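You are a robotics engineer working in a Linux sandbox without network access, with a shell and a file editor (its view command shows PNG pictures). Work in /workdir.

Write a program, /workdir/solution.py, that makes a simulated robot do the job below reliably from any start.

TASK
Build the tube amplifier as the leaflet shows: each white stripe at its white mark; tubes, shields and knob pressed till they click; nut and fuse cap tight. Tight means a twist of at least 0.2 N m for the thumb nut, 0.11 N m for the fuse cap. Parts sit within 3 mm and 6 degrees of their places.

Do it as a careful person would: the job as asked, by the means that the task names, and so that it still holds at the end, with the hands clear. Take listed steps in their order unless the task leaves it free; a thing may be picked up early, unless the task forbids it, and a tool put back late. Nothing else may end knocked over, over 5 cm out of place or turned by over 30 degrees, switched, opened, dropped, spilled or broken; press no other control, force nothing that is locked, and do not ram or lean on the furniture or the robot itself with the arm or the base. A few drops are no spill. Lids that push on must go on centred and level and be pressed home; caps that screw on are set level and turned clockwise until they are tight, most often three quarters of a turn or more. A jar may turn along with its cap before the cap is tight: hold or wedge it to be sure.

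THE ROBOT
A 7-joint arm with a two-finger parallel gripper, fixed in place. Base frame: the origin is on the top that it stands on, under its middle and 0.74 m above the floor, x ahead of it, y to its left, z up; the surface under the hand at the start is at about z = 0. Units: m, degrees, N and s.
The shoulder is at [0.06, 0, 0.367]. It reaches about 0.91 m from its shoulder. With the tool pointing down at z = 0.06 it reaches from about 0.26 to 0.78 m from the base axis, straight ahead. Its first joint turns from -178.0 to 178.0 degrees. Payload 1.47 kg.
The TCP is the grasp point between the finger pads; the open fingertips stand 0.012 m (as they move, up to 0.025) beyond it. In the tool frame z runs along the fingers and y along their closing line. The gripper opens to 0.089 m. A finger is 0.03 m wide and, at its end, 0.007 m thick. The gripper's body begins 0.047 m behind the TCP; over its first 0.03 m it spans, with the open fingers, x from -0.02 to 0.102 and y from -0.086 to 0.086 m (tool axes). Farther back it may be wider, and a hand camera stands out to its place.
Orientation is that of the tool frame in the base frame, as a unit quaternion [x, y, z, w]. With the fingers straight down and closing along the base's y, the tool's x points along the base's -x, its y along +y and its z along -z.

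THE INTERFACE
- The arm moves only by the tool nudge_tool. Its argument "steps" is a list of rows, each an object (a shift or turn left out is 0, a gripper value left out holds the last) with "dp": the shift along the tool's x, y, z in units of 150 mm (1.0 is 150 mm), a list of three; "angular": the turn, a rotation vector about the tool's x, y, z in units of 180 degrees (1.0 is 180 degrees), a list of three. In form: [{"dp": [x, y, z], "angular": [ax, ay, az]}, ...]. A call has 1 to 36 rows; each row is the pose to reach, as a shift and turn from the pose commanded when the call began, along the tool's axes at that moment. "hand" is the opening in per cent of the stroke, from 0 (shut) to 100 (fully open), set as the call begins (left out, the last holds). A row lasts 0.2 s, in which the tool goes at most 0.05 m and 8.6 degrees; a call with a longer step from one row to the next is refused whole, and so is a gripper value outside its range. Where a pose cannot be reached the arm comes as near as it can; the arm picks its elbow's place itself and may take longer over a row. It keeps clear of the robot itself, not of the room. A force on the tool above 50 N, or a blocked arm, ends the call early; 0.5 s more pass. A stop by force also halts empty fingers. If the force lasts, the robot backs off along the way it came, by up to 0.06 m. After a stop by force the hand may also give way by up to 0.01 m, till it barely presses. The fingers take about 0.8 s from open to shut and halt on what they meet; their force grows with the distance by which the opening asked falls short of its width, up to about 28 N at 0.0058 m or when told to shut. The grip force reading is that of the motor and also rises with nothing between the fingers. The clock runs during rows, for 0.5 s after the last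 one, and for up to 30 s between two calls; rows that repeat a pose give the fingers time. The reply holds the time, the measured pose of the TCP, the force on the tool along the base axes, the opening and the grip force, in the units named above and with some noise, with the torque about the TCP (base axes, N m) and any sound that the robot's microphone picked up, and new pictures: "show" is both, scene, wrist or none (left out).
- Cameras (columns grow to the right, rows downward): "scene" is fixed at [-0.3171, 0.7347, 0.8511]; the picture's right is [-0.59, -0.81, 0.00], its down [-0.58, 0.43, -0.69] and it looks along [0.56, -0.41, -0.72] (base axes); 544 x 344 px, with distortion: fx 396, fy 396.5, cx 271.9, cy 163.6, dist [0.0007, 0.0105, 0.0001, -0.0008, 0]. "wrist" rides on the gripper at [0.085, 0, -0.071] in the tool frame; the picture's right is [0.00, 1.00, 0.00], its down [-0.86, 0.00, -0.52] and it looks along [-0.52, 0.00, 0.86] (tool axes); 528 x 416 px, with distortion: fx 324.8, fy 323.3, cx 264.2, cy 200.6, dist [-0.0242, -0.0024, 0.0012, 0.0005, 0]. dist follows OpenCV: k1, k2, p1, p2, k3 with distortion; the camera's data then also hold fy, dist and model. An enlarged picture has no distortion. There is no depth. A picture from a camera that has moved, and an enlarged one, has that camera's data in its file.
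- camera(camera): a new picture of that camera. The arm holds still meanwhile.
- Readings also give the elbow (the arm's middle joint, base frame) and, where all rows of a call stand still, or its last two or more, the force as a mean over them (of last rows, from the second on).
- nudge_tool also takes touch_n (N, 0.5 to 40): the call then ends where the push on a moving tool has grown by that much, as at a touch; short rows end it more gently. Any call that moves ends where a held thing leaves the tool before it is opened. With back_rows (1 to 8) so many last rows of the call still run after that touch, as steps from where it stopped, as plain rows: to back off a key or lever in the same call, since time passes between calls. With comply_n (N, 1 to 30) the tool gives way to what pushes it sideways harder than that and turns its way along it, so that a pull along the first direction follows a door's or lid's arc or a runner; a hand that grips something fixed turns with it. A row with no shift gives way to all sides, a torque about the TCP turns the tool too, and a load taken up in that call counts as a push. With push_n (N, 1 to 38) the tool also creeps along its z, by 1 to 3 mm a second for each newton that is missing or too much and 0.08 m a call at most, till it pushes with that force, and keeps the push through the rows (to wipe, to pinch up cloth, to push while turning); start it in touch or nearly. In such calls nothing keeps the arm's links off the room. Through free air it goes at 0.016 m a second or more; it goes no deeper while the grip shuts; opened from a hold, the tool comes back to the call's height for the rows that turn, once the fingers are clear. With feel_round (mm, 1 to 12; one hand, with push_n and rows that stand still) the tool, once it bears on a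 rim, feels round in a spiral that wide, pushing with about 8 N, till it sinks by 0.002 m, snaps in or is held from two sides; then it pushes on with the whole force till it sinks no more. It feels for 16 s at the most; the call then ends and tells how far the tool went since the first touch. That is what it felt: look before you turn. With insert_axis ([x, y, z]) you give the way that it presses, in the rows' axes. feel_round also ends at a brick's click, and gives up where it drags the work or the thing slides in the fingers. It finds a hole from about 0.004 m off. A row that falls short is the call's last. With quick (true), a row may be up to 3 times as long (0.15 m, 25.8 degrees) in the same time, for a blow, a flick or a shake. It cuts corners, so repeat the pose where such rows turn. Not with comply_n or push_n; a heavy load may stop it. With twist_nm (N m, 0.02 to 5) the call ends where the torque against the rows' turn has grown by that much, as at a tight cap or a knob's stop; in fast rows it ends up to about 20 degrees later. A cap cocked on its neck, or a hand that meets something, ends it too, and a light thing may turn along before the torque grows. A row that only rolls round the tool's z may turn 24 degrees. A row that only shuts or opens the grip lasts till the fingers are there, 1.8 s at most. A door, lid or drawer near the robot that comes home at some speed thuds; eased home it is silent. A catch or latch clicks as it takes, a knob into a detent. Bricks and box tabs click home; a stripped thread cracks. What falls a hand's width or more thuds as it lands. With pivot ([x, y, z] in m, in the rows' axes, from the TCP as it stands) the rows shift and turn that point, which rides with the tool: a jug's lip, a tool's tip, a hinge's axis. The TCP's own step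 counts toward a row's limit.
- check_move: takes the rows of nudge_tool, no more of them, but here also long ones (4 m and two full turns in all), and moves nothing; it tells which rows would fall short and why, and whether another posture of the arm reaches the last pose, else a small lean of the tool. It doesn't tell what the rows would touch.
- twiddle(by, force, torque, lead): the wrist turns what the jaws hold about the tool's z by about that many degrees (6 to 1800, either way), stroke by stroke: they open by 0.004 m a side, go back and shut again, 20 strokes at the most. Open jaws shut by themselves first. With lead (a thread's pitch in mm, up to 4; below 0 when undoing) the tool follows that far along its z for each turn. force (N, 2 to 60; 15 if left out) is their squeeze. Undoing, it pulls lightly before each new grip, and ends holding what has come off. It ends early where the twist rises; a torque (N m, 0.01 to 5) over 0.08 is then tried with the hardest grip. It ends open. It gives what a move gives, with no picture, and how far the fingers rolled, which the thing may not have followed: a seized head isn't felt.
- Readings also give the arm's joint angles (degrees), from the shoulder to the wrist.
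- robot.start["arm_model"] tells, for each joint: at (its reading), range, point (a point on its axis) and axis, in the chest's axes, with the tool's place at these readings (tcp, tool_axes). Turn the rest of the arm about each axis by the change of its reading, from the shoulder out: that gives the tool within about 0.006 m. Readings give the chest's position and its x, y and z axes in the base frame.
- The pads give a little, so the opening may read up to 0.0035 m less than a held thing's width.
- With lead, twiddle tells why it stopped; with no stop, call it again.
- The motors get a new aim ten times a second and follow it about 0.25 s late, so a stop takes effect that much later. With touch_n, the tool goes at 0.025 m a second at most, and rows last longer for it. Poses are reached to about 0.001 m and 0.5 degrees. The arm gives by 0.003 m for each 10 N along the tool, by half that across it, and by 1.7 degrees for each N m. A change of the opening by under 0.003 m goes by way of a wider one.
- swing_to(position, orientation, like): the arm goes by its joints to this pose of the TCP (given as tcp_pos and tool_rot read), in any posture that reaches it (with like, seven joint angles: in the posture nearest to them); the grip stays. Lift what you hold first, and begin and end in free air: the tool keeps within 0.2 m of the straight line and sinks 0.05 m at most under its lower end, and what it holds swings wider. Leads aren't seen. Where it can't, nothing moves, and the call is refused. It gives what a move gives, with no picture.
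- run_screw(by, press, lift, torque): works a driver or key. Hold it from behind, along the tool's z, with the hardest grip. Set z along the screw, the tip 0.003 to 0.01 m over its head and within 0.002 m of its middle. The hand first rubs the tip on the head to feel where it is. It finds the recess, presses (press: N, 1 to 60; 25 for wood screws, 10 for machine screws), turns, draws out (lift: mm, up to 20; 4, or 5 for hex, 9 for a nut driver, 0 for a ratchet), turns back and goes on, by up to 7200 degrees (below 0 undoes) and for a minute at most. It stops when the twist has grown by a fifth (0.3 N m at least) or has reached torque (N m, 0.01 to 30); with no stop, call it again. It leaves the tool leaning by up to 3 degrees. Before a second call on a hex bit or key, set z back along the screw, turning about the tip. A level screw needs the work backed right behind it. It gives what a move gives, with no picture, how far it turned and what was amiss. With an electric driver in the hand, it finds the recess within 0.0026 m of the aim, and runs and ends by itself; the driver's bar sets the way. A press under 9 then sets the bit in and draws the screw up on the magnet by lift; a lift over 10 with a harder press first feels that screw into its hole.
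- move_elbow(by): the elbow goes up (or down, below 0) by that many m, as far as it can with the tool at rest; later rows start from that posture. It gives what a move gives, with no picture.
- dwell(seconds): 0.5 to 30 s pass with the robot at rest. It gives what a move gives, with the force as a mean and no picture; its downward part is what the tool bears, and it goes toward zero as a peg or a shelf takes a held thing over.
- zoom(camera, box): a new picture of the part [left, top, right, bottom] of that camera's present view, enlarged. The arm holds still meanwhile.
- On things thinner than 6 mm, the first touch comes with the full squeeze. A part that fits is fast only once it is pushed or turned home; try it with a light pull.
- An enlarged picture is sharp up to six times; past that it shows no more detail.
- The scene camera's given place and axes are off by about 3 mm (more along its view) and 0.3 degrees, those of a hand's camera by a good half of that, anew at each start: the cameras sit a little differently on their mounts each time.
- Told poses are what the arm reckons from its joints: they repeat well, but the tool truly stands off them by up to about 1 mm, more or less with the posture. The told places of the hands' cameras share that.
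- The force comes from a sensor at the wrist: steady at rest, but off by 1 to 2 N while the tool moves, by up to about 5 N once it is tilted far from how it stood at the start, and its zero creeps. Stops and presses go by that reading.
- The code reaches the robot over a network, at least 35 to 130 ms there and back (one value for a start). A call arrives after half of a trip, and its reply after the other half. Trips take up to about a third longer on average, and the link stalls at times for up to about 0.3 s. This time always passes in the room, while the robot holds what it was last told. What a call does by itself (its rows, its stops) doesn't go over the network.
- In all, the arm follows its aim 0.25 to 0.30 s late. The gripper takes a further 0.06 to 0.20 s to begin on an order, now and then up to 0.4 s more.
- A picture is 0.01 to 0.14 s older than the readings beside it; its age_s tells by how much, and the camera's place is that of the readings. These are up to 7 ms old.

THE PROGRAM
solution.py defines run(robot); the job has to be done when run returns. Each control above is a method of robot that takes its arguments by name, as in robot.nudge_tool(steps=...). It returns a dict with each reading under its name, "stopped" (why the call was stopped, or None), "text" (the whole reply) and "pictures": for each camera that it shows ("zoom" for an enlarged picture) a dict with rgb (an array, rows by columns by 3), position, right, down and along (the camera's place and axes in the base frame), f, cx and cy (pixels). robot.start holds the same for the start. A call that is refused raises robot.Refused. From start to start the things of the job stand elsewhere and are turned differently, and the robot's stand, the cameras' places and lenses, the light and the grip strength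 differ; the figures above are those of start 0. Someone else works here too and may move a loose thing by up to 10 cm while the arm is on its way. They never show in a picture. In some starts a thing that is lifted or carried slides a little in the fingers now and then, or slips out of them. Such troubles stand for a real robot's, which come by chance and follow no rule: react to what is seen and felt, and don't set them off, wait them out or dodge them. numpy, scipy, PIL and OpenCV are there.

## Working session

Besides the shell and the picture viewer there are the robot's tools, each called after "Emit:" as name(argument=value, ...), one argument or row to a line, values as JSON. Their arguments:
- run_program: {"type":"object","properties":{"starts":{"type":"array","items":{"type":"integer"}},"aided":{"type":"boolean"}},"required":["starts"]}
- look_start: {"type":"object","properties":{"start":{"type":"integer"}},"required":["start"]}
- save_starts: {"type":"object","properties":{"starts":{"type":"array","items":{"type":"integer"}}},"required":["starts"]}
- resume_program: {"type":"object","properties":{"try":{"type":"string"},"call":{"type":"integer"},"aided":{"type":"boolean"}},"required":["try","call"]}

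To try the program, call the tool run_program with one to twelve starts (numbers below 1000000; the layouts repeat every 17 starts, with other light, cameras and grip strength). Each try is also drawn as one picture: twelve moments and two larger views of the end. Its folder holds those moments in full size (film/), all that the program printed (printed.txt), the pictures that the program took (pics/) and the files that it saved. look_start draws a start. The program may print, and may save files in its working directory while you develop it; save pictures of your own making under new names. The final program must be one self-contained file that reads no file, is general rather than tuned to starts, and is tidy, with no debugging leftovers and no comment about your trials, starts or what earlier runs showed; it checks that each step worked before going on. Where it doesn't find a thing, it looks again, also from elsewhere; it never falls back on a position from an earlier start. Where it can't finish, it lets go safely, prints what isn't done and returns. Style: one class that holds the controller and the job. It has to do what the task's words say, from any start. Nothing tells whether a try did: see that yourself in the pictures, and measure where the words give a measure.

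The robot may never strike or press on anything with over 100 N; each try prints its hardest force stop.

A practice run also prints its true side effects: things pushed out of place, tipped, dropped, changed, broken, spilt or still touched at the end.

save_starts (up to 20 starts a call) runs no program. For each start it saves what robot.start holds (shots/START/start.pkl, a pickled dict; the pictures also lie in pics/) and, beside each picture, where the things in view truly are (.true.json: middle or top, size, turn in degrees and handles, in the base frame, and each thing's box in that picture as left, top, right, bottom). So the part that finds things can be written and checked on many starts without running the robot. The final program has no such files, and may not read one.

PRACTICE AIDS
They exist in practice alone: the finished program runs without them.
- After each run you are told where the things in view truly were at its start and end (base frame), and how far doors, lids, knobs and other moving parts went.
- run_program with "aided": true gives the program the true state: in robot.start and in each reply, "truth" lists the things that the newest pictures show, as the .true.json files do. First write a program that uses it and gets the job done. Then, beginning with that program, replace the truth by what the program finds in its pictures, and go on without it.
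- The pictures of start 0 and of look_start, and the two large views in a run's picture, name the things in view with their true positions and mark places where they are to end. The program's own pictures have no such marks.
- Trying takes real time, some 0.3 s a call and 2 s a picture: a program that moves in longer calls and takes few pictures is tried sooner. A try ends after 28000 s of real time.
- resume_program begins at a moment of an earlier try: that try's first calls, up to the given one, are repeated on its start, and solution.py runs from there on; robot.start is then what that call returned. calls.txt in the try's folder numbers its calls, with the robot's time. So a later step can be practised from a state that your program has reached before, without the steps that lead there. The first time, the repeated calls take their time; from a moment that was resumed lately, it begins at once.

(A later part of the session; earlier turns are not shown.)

```bash
cd /workdir; sed -n 431,850p src/c_builder.py
```

```text
            return False
        part.frame = fit.frame
        return True

    def check_grip(self):
        """Note how the held part sits between the pads."""
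        part, spec = self.held, PARTS[self.held.kind]
        view = self.picture(apply(self.tool @ self.grip, [spec.height / 2 * UP])[0],
                            .8 * spec.height + .04)
        before = self.grip
        self.grip, score = find_grip(part.kind, self.tool, self.grip, view)
        print('grip', part.kind, round(score, 2), (self.grip - before)[:3, 3] * 1000, np.degrees(rotation_vector(self.grip @ inverse(before))))
        if hasattr(spec, 'mark'):
            yaw, contrast = find_stripe(changed(part, frame=self.tool @ self.grip), [view])
            print('grip stripe', round(yaw, 1), round(contrast, 2))
            if contrast > .5 and abs(yaw) < 25:
                self.grip = self.grip @ turn('z', yaw)

    def check_seat(self, part):
        spec = PARTS[part.kind]
        front = heading(-self.chassis[:3, 1])
        if not self.look_at(middle(part), .2, (25, 35, 45), front if 'tube' in part.kind else None):
            print('NO SEAT VIEW')
            return
        self.check_chassis([self.picture()])
        view = self.close_up(part)
        target = mount_frame(self.chassis, spec, part.mount)
        frames, scores = refine(SHAPES[part.kind], target[None], [view], [0, 0, .002, 0, 0, 0], (.002, .001, .0005))
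        print('seat', part.kind, scores[:, 0], round((frames[0] - target)[2, 3] * 1000, 1), find_stripe(changed(part, frame=frames[0]), [view]) if hasattr(spec, 'mark') else '')

    # ------------------------------------------------------------ planning grasps

    def is_banned(self, tool):
        return any(length(moved(tool, (other - tool)[2, 3] * UP)[:3] - other[:3]).max() < .25
                   and length((tool - other)[:2, 3]) < .02 for other in self.out_of_reach)

    def taking_costs(self, part, solids):
        spec = PARTS[part.kind]
        yaws, grasps, costs = grasp_options(spec, part.frame)
        return yaws, grasps, station_risk(part.frame @ grasps, spec, solids, costs=costs)

    def plans(self, part, targets, mounting):
        """Ways to take the part to one of the target frames, the best first."""
        spec, solids = PARTS[part.kind], self.surroundings(part)
        yaws, grasps, taking = self.taking_costs(part, solids)
        upright = is_upright(targets[0])
        if upright:
            taking[grasps[..., 2, 2] > .02] = np.inf
        styles = [style for style in np.argsort(taking.min(0))[:14]
                  if np.isfinite(taking[:, style].min())]
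        grasps, taking = grasps[:, styles], taking[:, styles]
        if upright and not mounting:
            grasps = turn('z', yaws - yaws[taking.argmin(0)][:, None]).swapaxes(0, 1) @ grasps[
                taking.argmin(0), np.arange(len(styles))]
            taking = np.where(taking == taking.min(0), taking, np.inf)
        repeat = spec.repeat if mounting else 0
        rise = spec.mouth - spec.home + .06 if mounting else HOVER
        needed = np.where(np.isfinite(taking) | (repeat < 360), 0., np.inf)
        placing = np.array([station_risk(target @ grasps, spec, solids, rise, needed)
                            for target in targets])
        if mounting and hasattr(spec, 'tight'):
            placing += stroke_cost(placing[0])
        fits = (yaws[:, None] - yaws) % (repeat or 10) == 0
        costs = np.where(fits[..., None], taking[:, None] + placing[:, None], np.inf)
        while costs.size and np.isfinite(costs.min()):
            which, first, second, style = np.unravel_index(costs.argmin(), costs.shape)
            yield Record(grasp=grasps[first, style], rise=rise, cost=costs.min(),
                         turn=turn('z', yaws[second] - yaws[first]), target=targets[which])
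            alike = [np.abs(wrap(yaws - yaws[index])) < 25 for index in (first, second)]
            costs[which, alike[0][:, None] & alike[1], style] = np.inf

    def choose(self, part, targets, mounting=False, limit=np.inf):
        """The best plan that the arm can follow from where it is, or None."""
        spec = PARTS[part.kind]
        for plan in itertools.islice(self.plans(part, targets, mounting), 25):
            if plan.cost > limit:
                break
            take, place = part.frame @ plan.grasp, plan.target @ plan.turn @ plan.grasp
            over = take @ shift(z=-HOVER), moved(place, plan.rise * UP)
            if (not self.is_banned(take) and not self.is_banned(place)
                    and self.route(self.tool, over[0], hand_spheres(span(spec) + PLAY))
                    and self.route(*over, laden_spheres(spec, inverse(plan.grasp)))
                    and self.has_posture(take) and self.has_posture(place)):
                return plan
        return None

    def free_spots(self, part, count):
        """Roomy places on the table, within easy reach."""
        ticks = np.arange(-.4, .41, .04)
        spots = apply(self.table, [[x, .8 * y, 0] for x in ticks for y in ticks])
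        room = np.min([distance(spots + height * UP, solid) for solid in self.surroundings(part)
                       if solid.margin > .002 for height in (.003, .08)], 0)
        radius = length((spots - SHOULDER)[:, :2])
        worth = np.minimum(room, .13) - np.maximum(np.abs(radius - .42) - .1, 0) / 2
        chosen = []
        while len(chosen) < count and (worth.max() > .05 or not chosen):
            chosen.append(spots[worth.argmax()])
            worth[length(spots - chosen[-1]) < .09] = -1
        return chosen

    # ------------------------------------------------------------ taking and putting down

    def take(self, part, plan):
        """Pick the part up. Returns False, with an empty hand, where it has moved meanwhile."""
        spec = PARTS[part.kind]
        width = span(spec, plan.grasp)
        self.travel(part.frame @ plan.grasp @ shift(z=-HOVER), width + PLAY)
        if not self.check_place(part):
            return False
        take = part.frame @ plan.grasp
        self.grasp(take, width, spec.height - spec.tips if is_upright(part.frame) else width)
        self.held, self.grip = part, inverse(self.tool) @ part.frame
        self.grip[1, 3] -= apply(self.grip, [inverse(self.grip)[:3, 3] * UP])[0, 1]
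        self.lift(part)
        return True

    def lift(self, part):
        """Raise the held part: a little up, aside where something is overhead, and on up."""
        paths, costs, up = [], [], way_out(self.tool)
        for first, aside, angle in itertools.product((.02, .003), (0, .015, .025, .035),
                                                     range(0, 360, 30)):
            step = aside * turn('z', angle)[:3, 0]
            paths.append([first * up, *(step + np.linspace(first, HOVER, 6)[:, None] * up)])
            costs.append(600 * aside + 10 * (first < .02))
        paths = moved(self.tool, np.array(paths))
        solids = [solid for solid in self.surroundings(part)
                  if distance((self.tool @ self.grip)[None, :3, 3] + .003 * UP, solid)[0] > 0]
        path = paths[np.argmin(risk(paths, self.spheres(), solids, 12).clip(max=50).sum(1) + costs)]
        self.follow([self.tool, *path[:3]], .008)
        self.move(path[-1])

    def grasp(self, tool, width, overlap):
        """Come down round a thing and shut the fingers on it."""
        self.require_reach(tool)
        self.move(tool @ shift(z=-overlap - .015))
        if self.move(tool, .005, touch_n=5) and apart(self.tool, tool) > .003:
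            raise RuntimeError('the fingers met something')
        self.fingers(0)
        if not max(width - .0055, .002) < self.reply['opening'] < width + .003:
            self.fingers(width + PLAY)
            self.move(tool @ shift(z=-HOVER), .02)
            raise RuntimeError('the fingers did not close on it')

    def let_go(self):
        """Open the fingers and draw them up and away."""
        self.fingers(self.reply['opening'] + PLAY)
        self.move(moved(self.tool, .07 * way_out(self.tool)), .02)

    def standing_places(self, part):
        """Where the part can be stood: slender parts topple unless they stand in their rack."""
        if part.kind not in ('tall tube', 'fuse'):
            return [shift(*spot) for spot in self.free_spots(part, 5)]
        others = [solid_of(thing) for thing in self.loose
                  if thing.kind in PARTS and thing is not self.held]
        return [shift(*hole) for hole in self.holes(part.kind)
                if all(distance(hole[None] + .02 * UP, solid)[0] > .02 for solid in others)]

    def put_down(self, target):
        """Set the held part down at this frame, on the table or in a hole of its rack."""
        part = self.held
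        rack = next((thing for thing in self.loose if thing.kind in RACKS
                     and distance(target[None, :3, 3] + .002 * UP, solid_of(thing))[0] < 0), None)
        self.travel(moved(target, HOVER * UP) @ inverse(self.grip))
        self.check_grip()
        if rack:
            self.insert(target, RACKS[rack.kind].height - RACKS[rack.kind].floor, .005)
        else:
            rest = target @ inverse(self.grip)
            self.require_reach(rest)
            self.move(moved(rest, .016 * UP))
            self.move(moved(rest, .005 * UP))
            self.move(moved(self.tool, -.012 * UP), .0015, touch_n=2.5)
        part.frame = moved(self.tool @ self.grip, -self.height_over(target) * UP)
        self.let_go()

    def set_aside(self, part):
        """Stand the part on a free spot, or else lay it there in a handier way."""
        stood, upright = self.standing_places(part), is_upright(part.frame)
        plan = stood and self.choose(part, stood, limit=np.inf if upright else 14)
        if not plan and not upright:
            rest = resting_frames(part.kind, 'lying')[0]
            rest = moved(rest, middle(changed(part, frame=rest)) * [-1, -1, 0])
            laid = [shift(*spot) @ turn('z', heading(spot - SHOULDER) + angle) @ rest
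                    for spot in self.free_spots(part, 2) for angle in (-110, -70, 70, 110)]
            plan = self.choose(part, laid, limit=14)
        if plan and self.take(part, plan):
            self.put_down(plan.target @ plan.turn)
        return bool(plan)

    def make_room(self, part):
        """Set aside the neighbour that is most in the way. Returns whether there was one."""
        def cost_without(thing):
            return self.taking_costs(part, self.surroundings(part, thing))[2].min()

        near = [thing for thing in self.loose if thing is not part and thing.kind in PARTS
                and length(middle(thing) - middle(part)) < .13]
        worst = min(near, key=cost_without, default=None)
        if worst is None or not cost_without(worst) + 3 < cost_without(None):
            return False
        return not self.inspect(worst) or self.set_aside(worst)

    # ------------------------------------------------------------ mounting

    def height_over(self, target):
        """How far the held part's foot is above the target."""
        return (self.tool @ self.grip)[2, 3] - target[2, 3]

    def insert(self, target, mouth, slack, clicks=False):
        """Lower the held part to within `slack` of the target, feeling for the opening at `mouth`."""
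        home = target @ inverse(self.grip)
        self.require_reach(home)
        self.move(moved(home, (mouth + .016) * UP))
        self.move(moved(home, (mouth + .007) * UP))
        self.clicked = False
        self.follow([self.tool, moved(home, (mouth + .002) * UP), moved(home, -.002 * UP)],
                    .002 if mouth < .03 else .004, touch_n=4)
        for push in (8, 12, 16, None):
            print('height', self.held.kind, round(self.height_over(target) * 1000, 1), self.clicked, (self.tool @ self.grip - target)[:2, 3] @ self.chassis[:2, :2] * 1000)
            if self.height_over(target) < slack and (self.clicked or not clicks):
                return
            if push:
                self.read(self.robot.nudge_tool(steps=[{}] * 3, push_n=push, feel_round=3,
                                                insert_axis=(-UP @ self.tool[:3, :3]).tolist()))
        raise RuntimeError('it does not go in')

    def free_turn(self, part, axis, depth, sense):
        """How far the hand can go round the axis from where it is, down to `depth` lower."""
        yaws = sense * np.arange(0, 361, 5.)
        tools = axis @ turn('z', yaws) @ inverse(axis) @ self.tool
        costs = risk(np.array([tools, moved(tools, -depth * UP)]),
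                     hand_spheres(PARTS[part.kind].width + .008), self.surroundings(part)).max(0)
        last = np.argmax(np.r_[costs[1:] > max(5, costs[0] + 1), True])
        while last > 2 and not self.can_follow(moved(tools[:last + 1], -depth * UP)):
            last -= 2
        return yaws[last]

    def roll(self, pivot, degrees, **options):
        """Turn the hand about the upright line through a point that rides with the tool."""
        angles = np.linspace(0, degrees, int(abs(degrees) / 8.4) + 2)[1:]
        steps = [{'angular': (UP @ self.tool[:3, :3] * angle / 180).tolist()} for angle in angles]
        self.read(self.robot.nudge_tool(steps=steps, pivot=pivot.tolist(), **options))
        return self.reply['stopped']

    def resists_a_pull(self):
        before = self.reply['contact_force'][2]
        self.move(moved(self.tool, .002 * UP))
        pull = before - self.reply['contact_force'][2]
        self.move(moved(self.tool, -.001 * UP))
        return pull > 3

    def is_tight(self, pivot, torque):
        """Whether the held nut or cap resists a little more turning with this torque."""
        for _ in range(3):
            self.roll(pivot, -1.5)
            lever = apply(self.tool, [pivot])[0] - self.tool[:3, 3]
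            twist = abs(self.reply['moment'][2] - np.cross(lever, self.reply['contact_force'])[2])
            print('twist', round(twist, 3), self.reply['moment'])
            if twist > 1.1 * torque + .02:
                return True
        return False

    def screw(self, part, target):
        """Turn the held nut or cap clockwise, stroke by stroke, until it is tight."""
        spec = PARTS[part.kind]
        axis, depth = shift(*(self.tool @ self.grip)[:2, 3]), max(self.height_over(target), .001)
        hand = inverse(axis) @ self.tool
        pivot = apply(inverse(hand), [hand[2, 3] * UP])[0]
        ahead, behind = (self.free_turn(part, axis, depth, sense) for sense in (-1, 1))
        start, turned, share = 0., 0., np.linspace(0, 1, 60)
        while turned < 360 * (depth / spec.pitch + 3):
            stroke = min(start - ahead, 290)
            stopped = self.roll(pivot, -stroke, comply_n=2, twist_nm=1.2 * spec.tight + .03)
            now = heading((self.tool @ inverse(hand))[:3, 0])
            stroke = (start - now + 10) % 360 - 10
            if stopped and self.is_tight(pivot, spec.tight):
                print('tight after', round(turned + stroke))
                return
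            if not turned and not self.resists_a_pull():
                raise RuntimeError('it does not catch the thread')
            turned += stroke
            centre = apply(self.tool, [pivot])[0]
            axis = moved(axis, .3 * (centre - axis[:3, 3]) * [1, 1, 0])
            print('stroke', round(start), round(stroke), 'turned', round(turned))
            self.fingers(spec.width + .008)
            angles = start - stroke + share * (behind - start + stroke)
            lower = shift(z=-min(turned / 360 * spec.pitch, depth))
            self.follow([self.tool, *(axis @ lower @ turn('z', angles[1:]) @ hand)],
                        angle=20, quick=True)
            start = behind
            self.fingers(0)
            if abs(self.reply['opening'] - spec.width) > .004:
                raise RuntimeError('it has come off its thread')
        raise RuntimeError('it does not get tight')

    def fetch(self, kind, mount):
        """Get a part into the hand, in a grip with which it can be mounted. Returns the plan."""
        for limit in (16, 16, 16, 24, 24, 40, np.inf, np.inf):
            part = self.locate(kind)
            target = [mount_frame(self.chassis, PARTS[kind], mount)]
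            ready = is_upright(part.frame) or kind in ('fuse', 'shield')
            plan = ready and self.choose(part, target, True, limit)
            remedies = [self.make_room, self.set_aside][::1 if is_upright(part.frame) else -1]
            if not plan and not any(remedy(part) for remedy in remedies):
                plan = ready and self.choose(part, target, True)
                if not plan:
                    break
            if plan and self.take(part, plan):
                return plan
        raise RuntimeError('there is no way to take it')

    def mount(self, mount, plan):
        """Bring the held part to its mount and press or screw it home."""
        part, spec = self.held, PARTS[self.held.kind]
        target = mount_frame(self.chassis, spec, mount) @ plan.turn
        self.travel(moved(target, plan.rise * UP) @ inverse(self.grip))
        self.check_grip()
        if self.check_chassis([self.picture()]) > .006:
            raise RuntimeError('the chassis has moved')
        target = mount_frame(self.chassis, spec, mount) @ plan.turn
        self.insert(target, spec.mouth - spec.home, getattr(spec, 'thread', 0) + .0025,
                    hasattr(spec, 'clicks'))
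        if hasattr(spec, 'tight'):
            self.screw(part, target)
        self.let_go()
        self.forget(part)
        self.fitted.append(changed(part, frame=target, mount=mount))
        self.check_seat(self.fitted[-1])

    def fit(self, kind, mount):
        """Do one step of the leaflet. Returns whether it is done."""
        trouble = None
        for attempt in range(6):
            try:
                if trouble:
                    self.recover(keep=attempt % 2 == 1)
                if not self.held:
                    plan = self.fetch(kind, mount)
                self.mount(mount, plan)
                return True
            except RuntimeError as error:
                trouble = error
                print(f'{kind}: {trouble}')
        return False

    def draw_chassis_out(self):
        """Where the stand leaves the hand no room, draw the chassis a little away from it."""
        def swung(angle):
            return self.chassis @ shift(-.125) @ turn('z', angle) @ shift(.125)

        def in_the_way(angle):
            before, after = (chassis_solids(frame)[0] for frame in (self.chassis, swung(angle)))
            gaps = [[distance(middle(thing)[None], body)[0] for body in (before, after)]
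                    for thing in self.loose]
            return [thing for thing, (first, last) in zip(self.loose, gaps)
                    if last < min(first - .003, .045 if thing.kind != 'holder' else .07)]

        angles = np.arange(0, 12, 2.2)
        costs = [mounting_cost(swung(angle)) + .5 * angle + 5 * (angle > 0)
                 + 3 * len(in_the_way(angle)) for angle in angles]
        print('slide costs', np.round(costs, 1))
        angle = angles[np.argmin(costs)]
        if angle == 0:
            return
        for thing in in_the_way(angle):
            if thing.kind in PARTS and self.inspect(thing):
                self.set_aside(thing)
        frames = np.array([swung(share * angle) for share in (0, .5, 1)]) @ shift(*STUD)
        _, grasps, costs = grasp_options(TRANSFORMER, frames[0])
        solids = [solid for solid in self.surroundings() if not hasattr(solid, 'transformer')]
        costs = sum(station_risk(frame @ grasps, TRANSFORMER, solids, HOVER, costs)
                    for frame in frames)
        print('drag cost', costs.min())
        if not np.isfinite(costs.min()):
            return
        tools = frames @ grasps[np.unravel_index(costs.argmin(), costs.shape)]
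        width = span(TRANSFORMER, inverse(tools[0]) @ frames[0])
        self.travel(moved(tools[0], HOVER * UP), width + PLAY)
        self.grasp(tools[0], width, .04)
        self.follow([tools[0], *moved(tools, .003 * UP)], .003)
        self.move(moved(self.tool, (tools[-1] - self.tool)[2, 3] * UP))
        self.let_go()
        self.chassis = swung(angle)
        self.check_chassis(self.chassis_views())

    def recover(self, keep=False):
        """After trouble: rise, put down what is held unless it is to be kept, and look round."""
        centre = self.tool[:3, 3]
        self.move(moved(self.tool, max(.22 - centre[2], .02) * UP), .02)
        if self.held and not keep:
            part = self.held
            targets = np.array([place @ turn('z', yaw) for yaw in range(0, 360, 20) for place in
                                self.standing_places(part) or [shift(*self.free_spots(part, 1)[0])]])
            costs = station_risk(targets @ inverse(self.grip), PARTS[part.kind],
                                 self.surroundings(part), HOVER)
            self.put_down(targets[costs.argmin()])
        if not self.held:
            self.check_chassis(self.chassis_views()[1::2])
            self.search(centre)

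    def build(self):
        self.survey()
        print('stock', *[f'{t.kind} {likeness(t):.2f}' for t in self.loose], self.missing())
        if self.missing():
            self.search(self.chassis[:3, 3])
        try:
            self.draw_chassis_out()
        except RuntimeError as trouble:
            print(f'chassis: {trouble}')
            self.recover()
        steps = [(kind, mount) for kind, spec in PARTS.items() for mount in spec.mounts]
        while steps and self.fit(*steps[0]):
            steps.pop(0)
        self.move(moved(self.tool, max(.3 - self.tool[2, 3], .02) * UP), .02)
        print('Not done: ' + ', '.join(kind for kind, _ in steps) if steps else 'All done.')


def run(robot):
    AmplifierBuilder(robot).build()
```

```bash
cd /workdir; cat src/y_dev.py src/z_log.py dev/mk.sh dev/mall.sh dev/lg.sh; cat dev/mock.py; cat dev/res.py
```

```text
class Dev(AmplifierBuilder):
    def locate(s,kind):
        s.subject=kind; part=super().locate(kind); print('=====',kind,part.frame[:3,3],'upright' if part.frame[2,2]>.7 else 'lying'); return part
    def choose(s,part,targets,mounting=False,limit=np.inf):
        p=super().choose(part,targets,mounting,limit)
        print('plan', '' if mounting else 'stand' if is_upright(targets[0]) else 'lay', '' if mounting else part.kind, '%.1f/%.0f'%(p.cost,np.degrees(np.arccos(np.clip(-p.grasp[2,2],-1,1)))) if p else None); return p


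# ===== development harness =====
import pickle, time
class Logged:
    def __init__(s, robot):
        s.r = robot; s.Refused = robot.Refused; s.start = robot.start; s.n = 0; s.truth = robot.start.get('truth', []); s.pics = []; s.owner = None
    def __getattr__(s, name):
        def call(**k):
            import inspect
            who = '/'.join([f.function for f in inspect.stack(0)[1:7] if f.function not in ('follow', 'call', 'build', 'run', 'picture', 'close_up', 'fit', 'fetch', '<module>', '_run_code', 'run_path', '_run_module_code', 'move')][:3][::-1])
            s.n += 1
            try: r = getattr(s.r, name)(**k)
            except s.Refused as e:
                print(s.n, who, name, 'REFUSED', str(e)[:200]); raise
            extra = [l[:60 if name != 'check_move' and l.startswith('stopped') else 170] for l in r['text'].split('\n') if l and not l.startswith(('time_s', 'tcp_pos', 'tool_rot', 'contact_force', 'moment', 'opening', 'finger_force', 'joint', 'elbow', 'chest', 'stops so', 'truth', 'mean f', 'pic'))]
            if name in ('camera', 'zoom'):
                s.truth = r.get('truth', []); o = s.owner
                p = list(r['pictures'].values())[0]
                s.pics.append(dict(n=s.n, who=who, pic={a: b for a, b in p.items() if a != 'rgb'}, camera=k['camera'], truth=s.truth, tool=o.tool.copy(), opening=o.reply['opening'], held=o.held and o.held.kind, grip=o.grip, q=o.reply['joint angles'],
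                                   subject=getattr(o, 'subject', None), mount=o.camera, state=pickle.dumps(dict(chassis=o.chassis, table=o.table, leaflet=o.leaflet, loose=o.loose, fitted=o.fitted, camera=o.camera, wood=o.wood))))
                print(s.n, who, name)
            elif name == 'check_move':
                print(s.n, who, 'check', extra)
            else:
                print(s.n, who, len(k.get('steps', [])), {a: (round(b, 2) if isinstance(b, float) else b) for a, b in k.items() if a not in ('steps', 'insert_axis', 'position', 'orientation', 'like', 'pivot')} or '', 't%.0f' % r['time_s'], 'p', *np.round(np.array(r['tcp_pos']) * 1000, 1), 'F', *r['contact_force'], 'Mz', r['moment'][2], 'o%.1f' % (1000 * r['opening']), 'q', *np.round(r['joint angles']).astype(int), extra or '')
            return r
        return call
    def save(s):
        pickle.dump(s.pics, open('pics.pkl', 'wb'))
def run(robot):
    np.set_printoptions(precision=4, suppress=True, linewidth=200)
    log = Logged(robot)
    b = globals().get('Dev', AmplifierBuilder)(log); log.owner = b
    import contextlib
    try:
        with open('log.txt', 'w') as f, contextlib.redirect_stdout(f): b.build()
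    finally:
        print(*[l[:150] for l in open('log.txt') if l.startswith(('All', 'Not', 'NO ', 'chassis:', 'TROUBLE') + tuple(k + ':' for k in PARTS))][:12], sep='', end='')
        import resource; log.save(); print('cpu', round(time.process_time()), 'MB', resource.getrusage(0).ru_maxrss // 1000, 'calls', log.n, 'pics', len(log.pics), 'robot time', b.reply['time_s'])
#!/bin/bash
cd /workdir/src; f="a_geometry.py b_vision.py c_builder.py"; for x in "$@"; do f="$f $x"; done; cat $f > /workdir/solution.py; python3 -m py_compile /workdir/solution.py && wc -l /workdir/solution.py
cd /workdir; export OMP_NUM_THREADS=1 OPENBLAS_NUM_THREADS=1; timeout 500 python3 dev/mock.py 0 1 2 3 4 5 6 7 8 > /tmp/m1 2>&1 & timeout 500 python3 dev/mock.py 9 10 11 12 13 14 15 16 > /tmp/m2 2>&1; wait; cat /tmp/m1 /tmp/m2 | sed 's/  */ /g; s/plan //g'
#!/bin/bash
# lg.sh RUN : summary lines of a log
grep -vE '^[0-9]+ |^stroke' runs/$1*/log.txt | cut -c1-${2:-170}
import sys,io,contextlib,time,copy,glob,re; sys.path[:0]=['/workdir','/workdir/dev']
import solution as S
from solution import *
from cam import start
from data import *
class Mock:
    class Refused(Exception): pass
    def __init__(s,k):
        s.start=start(k); s.T=shift(*s.start['tcp_pos']); s.T[:3,:3]=Rotation.from_quat(s.start['tool_rot']).as_matrix(); s.o=.089; s.t=0; s.b=None; s.turns=0
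    def rep(s,stopped=None,text=''):
        return dict(tcp_pos=s.T[:3,3].tolist(),tool_rot=Rotation.from_matrix(s.T[:3,:3]).as_quat().tolist(),opening=s.o,stopped=stopped,text=text,time_s=s.t,pictures={**s.start['pictures'],'zoom':s.start['pictures']['wrist']},contact_force=[0,0,0],moment=[0,0,.5],**{'joint angles':[0]*7})
    def nudge_tool(s,steps,hand=None,**k):
        assert 0<len(steps)<=36
        if hand is not None: s.o=hand*.00089 if hand else s.b.w
        T0=s.T; prev=np.eye(4); Pv=shift(*k.get('pivot',(0,0,0)))
        for r in steps:
            D=Pv@shift(*(np.array(r.get('dp',[0,0,0]))*.15))@spin(np.array(r.get('angular',[0,0,0]))*np.pi)@inverse(Pv)
            e=inverse(prev)@D; assert length(e[:3,3])<.05; prev=D; s.T=T0@D; s.t+=.2
        s.t+=.6
        if 'push_n' in k: return s.rep(text='heard: snap')
        if 'twist_nm' in k:
            s.turns+=len(steps)*8
            if s.turns>500: s.turns=0; return s.rep('twist')
        return s.rep()
    def swing_to(s,position,orientation,like):
        s.T=shift(*position); s.T[:3,:3]=Rotation.from_quat(orientation).as_matrix(); s.t+=3
        return s.rep()
    def check_move(s,steps): return s.rep(text='ok')
    def camera(s,**k): return s.rep()
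    zoom=camera
def layout(k):
    run=os.path.basename(glob.glob('/workdir/runs/0[12][90]_start%d'%(68+k))[0]); return pickle.loads(pickle.load(open('/workdir/runs/'+run+'/pics.pkl','rb'))[-1]['state'])
class M(Dev):
    def survey(s):
        st=layout(s.k%17); s.chassis,s.table,s.leaflet,s.loose=st['chassis'],st['table'],st['leaflet'],st['loose']; s.rnd=np.random.default_rng(s.k)
        home=turn('z',heading(s.chassis[:3,3]-SHOULDER)); home=moved(home@shift(.32,0,.42)@turn('x',180),SHOULDER*[1,1,0]); s.swing(home,joints_for(home))
        for k in s.missing(): s.loose.append(Record(kind=k,frame=shift(*s.free_spots(None,1)[0])))
        for t in s.loose: t.scores=[1,0]
        if os.environ.get('SWEEP'):
            pl=s.resting_places(); v=s.sweep(pl[pl[:,2]==0],.36); n=sum(sees(mask_solids(x,s.surroundings(*s.loose)),[middle(t) for t in s.loose]).astype(int) for x in v); print('sweep',len(v),'%.0fs'%s.robot.t,n); raise KeyError
    def grasp(s,tool,width,overlap): s.w=width; super().grasp(tool,width,overlap)
    def inspect(s,part):
        if not s.look_at(middle(part),.2,(22,32)): print('NOLOOK')
        return True
    def put_down(s,t):
        p=s.held; lying=not is_upright(p.frame); super().put_down(t)
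        if lying: p.frame=p.frame@turn('z',s.rnd.uniform(0,360))
    def check_place(s,p): return True
    def check_grip(s): pass
    def check_chassis(s,v): return 0
    def check_seat(s,p):
        if not s.look_at(middle(p),.2,(25,35,45),heading(-s.chassis[:3,1]) if 'tube' in p.kind else None): print('NOSEAT')
    def resists_a_pull(s): return True
    def search(s,c): print('SEARCH')
S.settle=lambda t,v: changed(t,scores=[0,0])
if __name__=='__main__':
  for k in map(int,sys.argv[1:]):
    r=Mock(k%17); b=M(r); b.k=k; r.b=b; t=time.time(); f=io.StringIO()
    try:
        with contextlib.redirect_stdout(f): b.build()
    except KeyError: pass
    L=[l for l in f.getvalue().split('\n') if not l.startswith(('[','height','stroke','stock','rack','twist','tight'))]
    txt=' '.join((l.split('[')[0] if l[:3]=='===' else l).replace('===== ','| ') for l in L)
    txt=txt.replace('thumb ','').replace(' tube','').replace('fuse cap','cap'); txt=re.sub(r'drag cost (\d+\.\d)\d*',r'drag \1',txt); txt=re.sub(r'slide costs \[.*?\]','',txt)
    print(k,'%.0fs cpu, %.0f robot'%(time.time()-t,r.t),txt[:600],flush=True)
"""res.py RUN CALL snippet.py [extra src...]: build solution.py that restores the state of the last picture at or before CALL and runs the snippet's exp(b)."""
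import sys,pickle,glob,base64,subprocess,zlib
run=glob.glob('/workdir/runs/%s*'%sys.argv[1])[0]; call=int(sys.argv[2])
P=[p for p in pickle.load(open(run+'/pics.pkl','rb')) if p['n']<=call][-1]
wrist=[p for p in pickle.load(open(run+'/pics.pkl','rb')) if p['camera']=='wrist' and 'dist' in p['pic']][0]['pic']
blob=base64.b64encode(zlib.compress(pickle.dumps(dict(state=P['state'],held=P['held'],grip=P['grip'],subject=P['subject'],lens=wrist,tool=P['tool'])))).decode()
subprocess.run(['/workdir/dev/mk.sh']+(sys.argv[4:] or ['y_aided.py'])+['z_log.py'])
open('/workdir/solution.py','a').write('''
def restore(b):
    import base64,zlib
    d=pickle.loads(zlib.decompress(base64.b64decode(%r)))
    for k,v in pickle.loads(d['state']).items(): setattr(b,k,v)
    b.lens=make_view({**d['lens'],'rgb':np.zeros((416,528,3))}); b.subject=d['subject']
    if d['held']:
        b.held=[p for p in b.loose if p.kind==d['held']][0]; b.grip=d['grip']
'''%blob+open(sys.argv[3]).read()+'''
def _build(b):
    restore(b); exp(b)
globals().get('Dev',AmplifierBuilder).build=_build
''')
print(P['n'],P['who'],P['held'])
```

```bash
cd /workdir; cat dev/w30.py dev/drops.py dev/data.py src/y_drops.py; ls runs | tail -30; grep -il broke runs/023*/* 2>/dev/null | head; ls runs/023_start*/ | head -20
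```

```text
import sys; sys.path[:0]=['/workdir','/workdir/dev']
import solution as S
from solution import *
from drops import *
import mont
np.set_printoptions(precision=2,suppress=True,linewidth=200)
D,P=drops(); ims=[]
for d in D:
    k=d['kind']
    if k not in sys.argv[1].split(','): continue
    views=[view_of(S,p,P) for p in d['pics']]; c=np.array(d['truth']['centre']); floor=d['truth']['foot_top_z'][0]; floor=0 if floor<.01 else floor
    spec=PARTS[k]; out=[]
    for pose in poses_of(k,False):
        rests=resting_frames(k,pose); mids=apply(rests,[spec.height/2*UP])[:,0]*[1,1,0]
        fr=moved(rests,[c[0],c[1],floor]-mids)
        e,_=match(SHAPES[k],fr,views,.002)
        order=np.argsort(-e)[:6]
        f,sc=refine(SHAPES[k],fr[order],views,[.002,.002,0,0,0,3*(len(rests)>1)],(.002,.001,.0005))
        m=match(MARKS[k],f[:,None]@turn('z',np.arange(0,120 if k=='shield' else 1,4.)),views,.0005)[0].max(1)
        j=np.argmax(sc[0]+m); out.append((pose,sc[0,j],sc[1,j],m[j],f[j],[(round(a,2),round(b,2)) for a,b in zip(sc[0],m) if a>sc[0,j]-.15]))
    b=max(out,key=lambda o:o[1]+o[3])
    print(d['run'][-3:],k,'t%d'%d['truth']['tilt'],len(views),'|'.join(' %s %.2f %.2f m%.2f '%(o[0][:4],*o[1:4]) for o in out), sorted(set((float(x),float(y)) for x,y in b[5])) if k in('shield','cover') else '')
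    r=np.argmax(match(MARKS[k],b[4]@turn('z',np.arange(0,120 if k=='shield' else 1,4.)),views,.0005)[0])
    im=overlay(S,views[0],SHAPES[k],b[4]); ims.append(overlay(S,views[0],MARKS[k],b[4]@turn('z',4*r),im=im,col=(0,255,255)))
mont.mont(ims,cols=5,scale=.6)
import sys; sys.path[:0]=['/workdir','/workdir/dev']
from data import *
def drops(pattern='023_*'):
    P=allpics(pattern); D={}
    for p in P:
        s=p['subject']
        if isinstance(s,tuple) and p['file'].endswith('zoom.png'): D.setdefault((p['run'],s[2]),dict(kind=s[1],truth=s[3],pics=[],run=p['run']))['pics'].append(p)
    return list(D.values()),P
if __name__=='__main__':
    import mont; mont.GAM=.7
    D,P=drops(); kinds=sys.argv[1].split(','); D=[d for d in D if d['kind'] in kinds and (len(sys.argv)<3 or d['truth']['tilt']>10)]
    D.sort(key=lambda d:d['kind'])
    fs=[p['file'] for d in D for p in d['pics'][:3]]; lab=['%s %s t%d'%(d['run'][-3:],d['kind'],d['truth']['tilt']) for d in D for p in d['pics'][:3]]
    mont.mont(fs,cols=6,scale=.5,labels=lab)
import pickle,glob,cv2,numpy as np,json,os,sys
def run_pics(name):
    run=glob.glob('/workdir/runs/%s*'%name)[0]
    P=pickle.load(open(run+'/pics.pkl','rb'))
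    fs=sorted([f for f in glob.glob(run+'/pics/*.png') if not os.path.basename(f).startswith('000')],key=lambda f:int(os.path.basename(f).split('_')[0]))
    assert len(fs)==len(P),(len(fs),len(P))
    for p,f in zip(P,fs): p['file']=f; p['run']=os.path.basename(run)
    return P
def picture(p): return {**p['pic'],'rgb':cv2.imread(p['file'])[...,::-1].copy()}
def allpics(pattern='016_*'):
    return [p for r in sorted(glob.glob('/workdir/runs/'+pattern)) if os.path.exists(r+'/pics.pkl') for p in run_pics(os.path.basename(r))]
def overlay(S,view,form,frame,gam=.6,im=None,col=(0,255,0)):
    if im is None:
        rgb=np.exp(view.tone[...,2:]+np.dstack([view.tone[...,0],0*view.limit,view.tone[...,1]]))-8; im=(255*(rgb/np.percentile(rgb,99.5)).clip(0,1)**gam).astype(np.uint8)[...,::-1].copy()
        im[view.limit<.01]//=2; im[...,0][view.limit<.01]+=60
    if form is None: return im
    e=S.apply(S.inverse(frame),[view.frame[:3,3]])[0]
    if form.is_round: frame=frame@S.turn('z',S.heading(e)); e=S.apply(S.inverse(frame),[view.frame[:3,3]])[0]
    p,t,n1,n2=np.split(form.edges,4,1); ok=(S.dot(e-p,n1)>0)|(S.dot(e-p,n2)>0); t=S.unit(t)*.0008
    a=S.project(view,S.apply(frame,p-t))[0]; b=S.project(view,S.apply(frame,p+t))[0]
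    for u,v in zip(a[ok],b[ok]):
        if np.abs(u).max()<5000: cv2.line(im,tuple(np.int32(u*16)),tuple(np.int32(v*16)),col,1,cv2.LINE_AA,4)
    return im
_wood={}
def view_of(S,p,P,calibrated=True,hand=True):
    if p['run'] not in _wood and 'mount' in p: _wood[p['run']]=pickle.loads([x for x in P if x['run']==p['run']][-1]['state'])['wood']
    if p['run'] not in _wood:
        q=[x for x in P if x['run']==p['run'] and x['camera']=='wrist'][0]; v=S.make_view(picture(q),S.told_frame(q['pic']),(0,0)); st=pickle.loads(q['state'])
        g=S.apply(st['table'],[[x,y,0] for x in np.arange(-.45,.45,.01) for y in np.arange(-.2,.2,.01)])
        c=S.sample(v.tone,S.project(v,g)[0],np.nan); c=c[np.isfinite(c[:,0])]; c=c[c[:,1]<np.percentile(c[:,1],50)]; _wood[p['run']]=np.median(c,0)[:2]
    cal=pickle.load(open('/workdir/dev/cal.pkl','rb')).get(p['run']) if calibrated and p['camera']=='wrist' else None
    F=S.told_frame(p['pic'])
    if p['camera']=='wrist': F=p['tool']@(p['mount'] if 'mount' in p else S.shift(.085,0,-.071)@S.turn('y',-31.17)@S.turn('z',90)@(cal[0] if cal else np.eye(4)))
    v=S.make_view(picture(p),F,_wood[p['run']])
    if p['camera']=='wrist' and hand: S.mask_hand(v,p['tool'],p['opening'])
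    return v

def subject_truth(S,p,v,k=None):
    k=k or p['subject']; c=[t for t in p['truth'] if S.KIND.get(t['name'])==k]
    if not c: return None
    if p['held']: return min(c,key=lambda t:S.length(t['centre']-p['tool'][:3,3]))
    return min(c,key=lambda t:S.length(S.project(v,[t['centre']])[0][0]-v.size/2))

class Dev(Dev):
    def build(s):
        rnd=np.random.default_rng(int(abs(s.tool[:3,3].sum())*1e5)+int(s.robot.start['pictures']['wrist']['f']*100))
        s.survey(); done=[]
        print('stock', *[f'{t.kind} {likeness(t):.2f}' for t in s.loose], s.missing())
        todo=list(s.loose); rnd.shuffle(todo)
        todo=[t for t in todo if t.kind in PARTS and 'tube' not in t.kind]+[t for t in todo if 'tube' in t.kind][:2]
        for n,part in enumerate(todo):
            try:
                s.subject=part.kind
                if s.look_at(middle(part),.2):
                    fit=settle(part,[s.close_up(part)])
                    if fit.scores[0]<.2: print('gone',part.kind); continue
                    part.frame=fit.frame
                spec=PARTS[part.kind]; target=[mount_frame(s.chassis,spec,spec.mounts[0])]
                plan=is_upright(part.frame) and s.choose(part,target,True,30) or s.choose(part,s.standing_places(part) or target)
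                if not plan: continue
                if not s.take(part,plan): continue
                goal=moved(plan.target@plan.turn,plan.rise*UP)@inverse(s.grip)
                way=s.route(s.tool,goal,s.spheres())
                share=rnd.uniform(-.3,.9)
                path=np.vstack([line(s.tool,way.across[0],8),way.across]); k=int(max(share,0)*len(path))
                if k>1: s.follow(path[:k])
                s.held=None; s.forget(part); at=s.tool[:3,3].copy()
                s.follow(path[max(k-1,0):max(k-1,0)+6],.015,hand=percent(s.reply['opening']+.012))
                print('DROP',part.kind,round(share,2),at)
                s.move(moved(s.tool,max(.25-s.tool[2,3],.02)*UP))
                seen=[]
                for look in range(3):
                    if look==0: s.look_at(at*[1,1,0],.36,(8,16,24)); s.picture()
                    elif look==1: s.scene_picture()
                    else: s.look_at(at*[1,1,0],.45,(8,16,24),heading(s.tool[:3,0])+150); s.picture()
                    seen=[t for t in s.robot.truth if KIND.get(t['name'])==part.kind and all(length(t['centre']-middle(o))>.015 for o in s.loose if o.kind==part.kind)]
                    if seen: break
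                print('LANDED',seen)
                if not seen: continue
                t=seen[0]; c=np.array(t['centre']); s.subject=('drop',part.kind,n,t)
                if c[2]<-.01: continue
                ghost=Record(kind=part.kind,frame=shift(*c)@shift(z=-spec.height/2),scores=[1,0]); side=None
                for i in range(3):
                    if s.look_at(c,.19,(22,32),side): s.picture(c,.7*spec.height+.05)
                    side=heading(s.tool[:3,0])+125
                s.loose.append(ghost)
            except RuntimeError as e:
                print('TROUBLE',e)
                if s.held: s.fingers(s.reply['opening']+PLAY)
                s.move(moved(s.tool,max(.25-s.tool[2,3],.02)*UP))
020_start80
020_start81
020_start82
020_start83
020_start84
021_start85
021_start87
021_start90
021_start93
021_start97
021_start99
022_start85
022_start87
022_start90
022_start93
022_start97
022_start99
023_start102
023_start103
023_start105
023_start108
023_start110
023_start112
023_start113
023_start117
024_start113
025_start102
025_start107
025_start112
025_start113
runs/023_start102/:
calls.txt
film
film.png
log.txt
pics
pics.pkl
printed.txt
solution.py

runs/023_start103/:
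calls.txt
film
film.png
log.txt
pics
pics.pkl
printed.txt
solution.py
```

```bash
cd /workdir; grep -H "slipped\|left the tool\|leaves the tool\|slid" runs/*/log.txt runs/*/printed.txt 2>/dev/null | grep -v "slide costs" | cut -c1-200 | sed 's/runs\///' | head -50
```

```text
014_start21/log.txt:111 fit/screw 21 {'twist_nm': 0.24} t151 p 256.8 4.0 141.6 F -0.6 0.4 -0.5 Mz 0.02 o0.0 q 24 -18 -32 167 -3 47 20 ['stopped in row 16: the held thing left the tool; the comman
016_start32/log.txt:324 recover/recover 6  t481 p 380.8 137.2 179.1 F 0.8 0.6 0.5 Mz 0.0 o0.0 q 11 -8 12 153 4 34 -166 ['stopped in row 4: the held thing left the tool; the commanded pose is now 
016_start32/log.txt:337 fit/take 3  t494 p 376.3 132.9 155.8 F 0.7 1.1 0.6 Mz -0.02 o0.0 q 20 -4 2 155 0 29 56 ['stopped in row 3: the held thing left the tool; the commanded pose is now the meas
016_start32/log.txt:thumb nut: it slipped out of the fingers
016_start32/log.txt:353 fit/take 3  t511 p 378.8 130.6 157.5 F 1.1 0.7 0.7 Mz -0.01 o0.0 q 20 -4 2 155 0 29 57 ['stopped in row 3: the held thing left the tool; the commanded pose is now the meas
016_start32/log.txt:thumb nut: it slipped out of the fingers
016_start32/log.txt:1024 recover/recover 8  t1263 p 304.3 68.1 149.6 F 1.2 0.7 1.3 Mz -0.05 o0.0 q 24 -25 -13 178 -26 21 -128 ['stopped in row 5: the held thing left the tool; the commanded pose 
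016_start32/log.txt:1039 fit/take 3  t1278 p 307.2 60.7 159.3 F 0.1 0.6 0.8 Mz 0.0 o0.0 q 14 -18 2 166 -5 38 -23 ['stopped in row 3: the held thing left the tool; the commanded pose is now the me
016_start32/log.txt:fuse cap: it slipped out of the fingers
016_start32/log.txt:1053 fit/take 3  t1290 p 297.2 53.9 176.2 F 0.0 1.0 1.4 Mz 0.02 o0.0 q 15 -18 4 162 -9 50 -24 ['stopped in row 3: the held thing left the tool; the commanded pose is now the m
016_start32/log.txt:fuse cap: it slipped out of the fingers
016_start32/log.txt:1158 put_down/travel/swing 0 {'position': [0.37933939346343315, 0.07340952129336879, 0.20009330015644453], 'like': [12.916629162327752, -14.904972263697232, -0.042338145836879
016_start32/log.txt:tall tube: it slipped out of the fingers
016_start37/log.txt:slide: the fingers did not close on it
016_start37/log.txt:819 recover/recover 6  t1006 p 210.5 -187.0 171.1 F -0.1 -0.3 -0.1 Mz -0.01 o0.0 q -25 -34 -28 174 -36 41 -74 ['stopped in row 4: the held thing left the tool; the commanded p
016_start37/log.txt:831 fit/take 3  t1017 p 213.7 -183.6 160.0 F -0.6 -0.1 0.4 Mz -0.03 o0.0 q -50 -13 0 161 0 49 -1 ['stopped in row 3: the held thing left the tool; the commanded pose is now th
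016_start37/log.txt:thumb nut: it slipped out of the fingers
016_start37/log.txt:844 fit/take 3  t1028 p 210.7 -182.0 165.4 F -0.6 -0.3 0.3 Mz -0.03 o0.0 q -48 -15 -2 161 -1 50 0 ['stopped in row 3: the held thing left the tool; the commanded pose is now t
016_start37/log.txt:thumb nut: it slipped out of the fingers
016_start37/log.txt:1137 recover/recover 8  t1408 p 194.0 -84.3 141.8 F -0.1 -0.8 0.4 Mz -0.07 o0.0 q -7 -26 -6 176 -25 52 -22 ['stopped in row 4: the held thing left the tool; the commanded pose
016_start37/log.txt:1150 fit/take 3  t1420 p 190.3 -89.0 123.0 F -0.3 -0.4 1.1 Mz -0.05 o0.0 q -14 -13 -21 170 -9 48 3 ['stopped in row 1: the held thing left the tool; the commanded pose is now 
016_start37/log.txt:fuse cap: it slipped out of the fingers
016_start37/log.txt:1164 fit/take 3  t1431 p 187.9 -86.4 150.1 F -1.1 0.4 0.7 Mz -0.04 o0.0 q -18 -22 -21 170 -7 56 10 ['stopped in row 3: the held thing left the tool; the commanded pose is now 
016_start37/log.txt:fuse cap: it slipped out of the fingers
016_start37/log.txt:1222 put_down/travel/swing 0 {'position': [0.1948355911507711, -0.4992123195263877, 0.1186], 'like': [-74.91099177827874, 27.523946304780196, 0.02610149263861672, 117.66788590
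016_start37/log.txt:knob: it slipped out of the fingers
016_start38/log.txt:slide: the fingers did not close on it
016_start38/log.txt:1371 recover/recover 8  t1560 p 200.2 72.4 142.2 F -0.5 -0.8 -0.4 Mz 0.01 o0.0 q 30 -25 17 175 -8 50 -27 ['stopped in row 4: the held thing left the tool; the commanded pose i
016_start38/log.txt:1386 fit/set_aside/take 3  t1575 p 215.2 51.9 163.3 F 1.4 -0.4 1.7 Mz -0.04 o0.0 q 13 -24 -1 169 6 58 9 ['stopped in row 3: the held thing left the tool; the commanded pose is
016_start38/log.txt:fuse cap: it slipped out of the fingers
016_start38/log.txt:1400 fit/set_aside/take 3  t1588 p 191.4 52.4 144.6 F -0.4 -0.8 0.1 Mz -0.06 o0.0 q 13 -24 0 174 8 54 9 ['stopped in row 3: the held thing left the tool; the commanded pose is
016_start38/log.txt:fuse cap: it slipped out of the fingers
016_start39/log.txt:220 recover/recover 6  t398 p 308.1 -184.1 173.7 F 2.1 -1.3 1.0 Mz -0.09 o0.0 q -16 -20 -18 168 -64 26 -75 ['stopped in row 4: the held thing left the tool; the commanded pose
016_start39/log.txt:235 fit/take 3  t417 p 303.2 -185.0 157.7 F 0.9 0.2 -0.1 Mz 0.0 o0.0 q -38 -11 1 162 0 30 68 ['stopped in row 3: the held thing left the tool; the commanded pose is now the me
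016_start39/log.txt:thumb nut: it slipped out of the fingers
016_start39/log.txt:251 fit/take 3  t436 p 301.4 -187.1 159.1 F 0.6 -0.1 -0.5 Mz -0.01 o0.0 q -39 -12 1 162 0 30 68 ['stopped in row 3: the held thing left the tool; the commanded pose is now the
016_start39/log.txt:thumb nut: it slipped out of the fingers
016_start39/log.txt:3638 recover/recover 8  t4087 p 254.2 -104.4 163.7 F 2.9 -1.9 0.6 Mz -0.15 o0.0 q -7 -31 -13 175 -34 43 -52 ['stopped in row 5: the held thing left the tool; the commanded pos
016_start39/log.txt:3653 fit/take 3  t4102 p 262.5 -114.0 190.2 F 2.4 -1.3 -0.2 Mz 0.01 o0.0 q -28 -23 -3 162 2 54 9 ['stopped in row 3: the held thing left the tool; the commanded pose is now th
016_start39/log.txt:fuse cap: it slipped out of the fingers
016_start39/log.txt:3667 fit/take 3  t4113 p 229.1 -91.0 159.6 F 3.2 -1.4 0.0 Mz 0.0 o0.0 q -26 -25 -4 170 -1 50 3 ['stopped in row 3: the held thing left the tool; the commanded pose is now the 
016_start39/log.txt:fuse cap: it slipped out of the fingers
016_start43/log.txt:slide: the fingers did not close on it
016_start43/log.txt:661 recover/recover 6  t878 p 211.1 -204.0 174.4 F 0.0 -0.1 -0.4 Mz -0.03 o0.0 q -25 -32 -30 172 -38 40 -82 ['stopped in row 4: the held thing left the tool; the commanded pos
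016_start43/log.txt:675 fit/take 3  t892 p 208.9 -203.4 157.6 F -0.1 0.2 -0.8 Mz -0.03 o0.0 q -52 -17 -2 165 0 40 4 ['stopped in row 3: the held thing left the tool; the commanded pose is now the
016_start43/log.txt:thumb nut: it slipped out of the fingers
016_start43/log.txt:688 fit/take 3  t902 p 206.1 -203.5 157.6 F 0.0 0.5 -0.3 Mz -0.02 o0.0 q -51 -18 -4 166 -1 40 5 ['stopped in row 3: the held thing left the tool; the commanded pose is now the
016_start43/log.txt:thumb nut: it slipped out of the fingers
016_start43/log.txt:tall tube: it slipped out of the fingers
016_start43/log.txt:1296 recover/recover 7  t1568 p -230.8 -213.7 124.9 F -1.1 0.4 -0.1 Mz 0.03 o0.0 q -112 4 -35 156 99 24 2 ['stopped in row 1: the held thing left the tool; the commanded pose 
```

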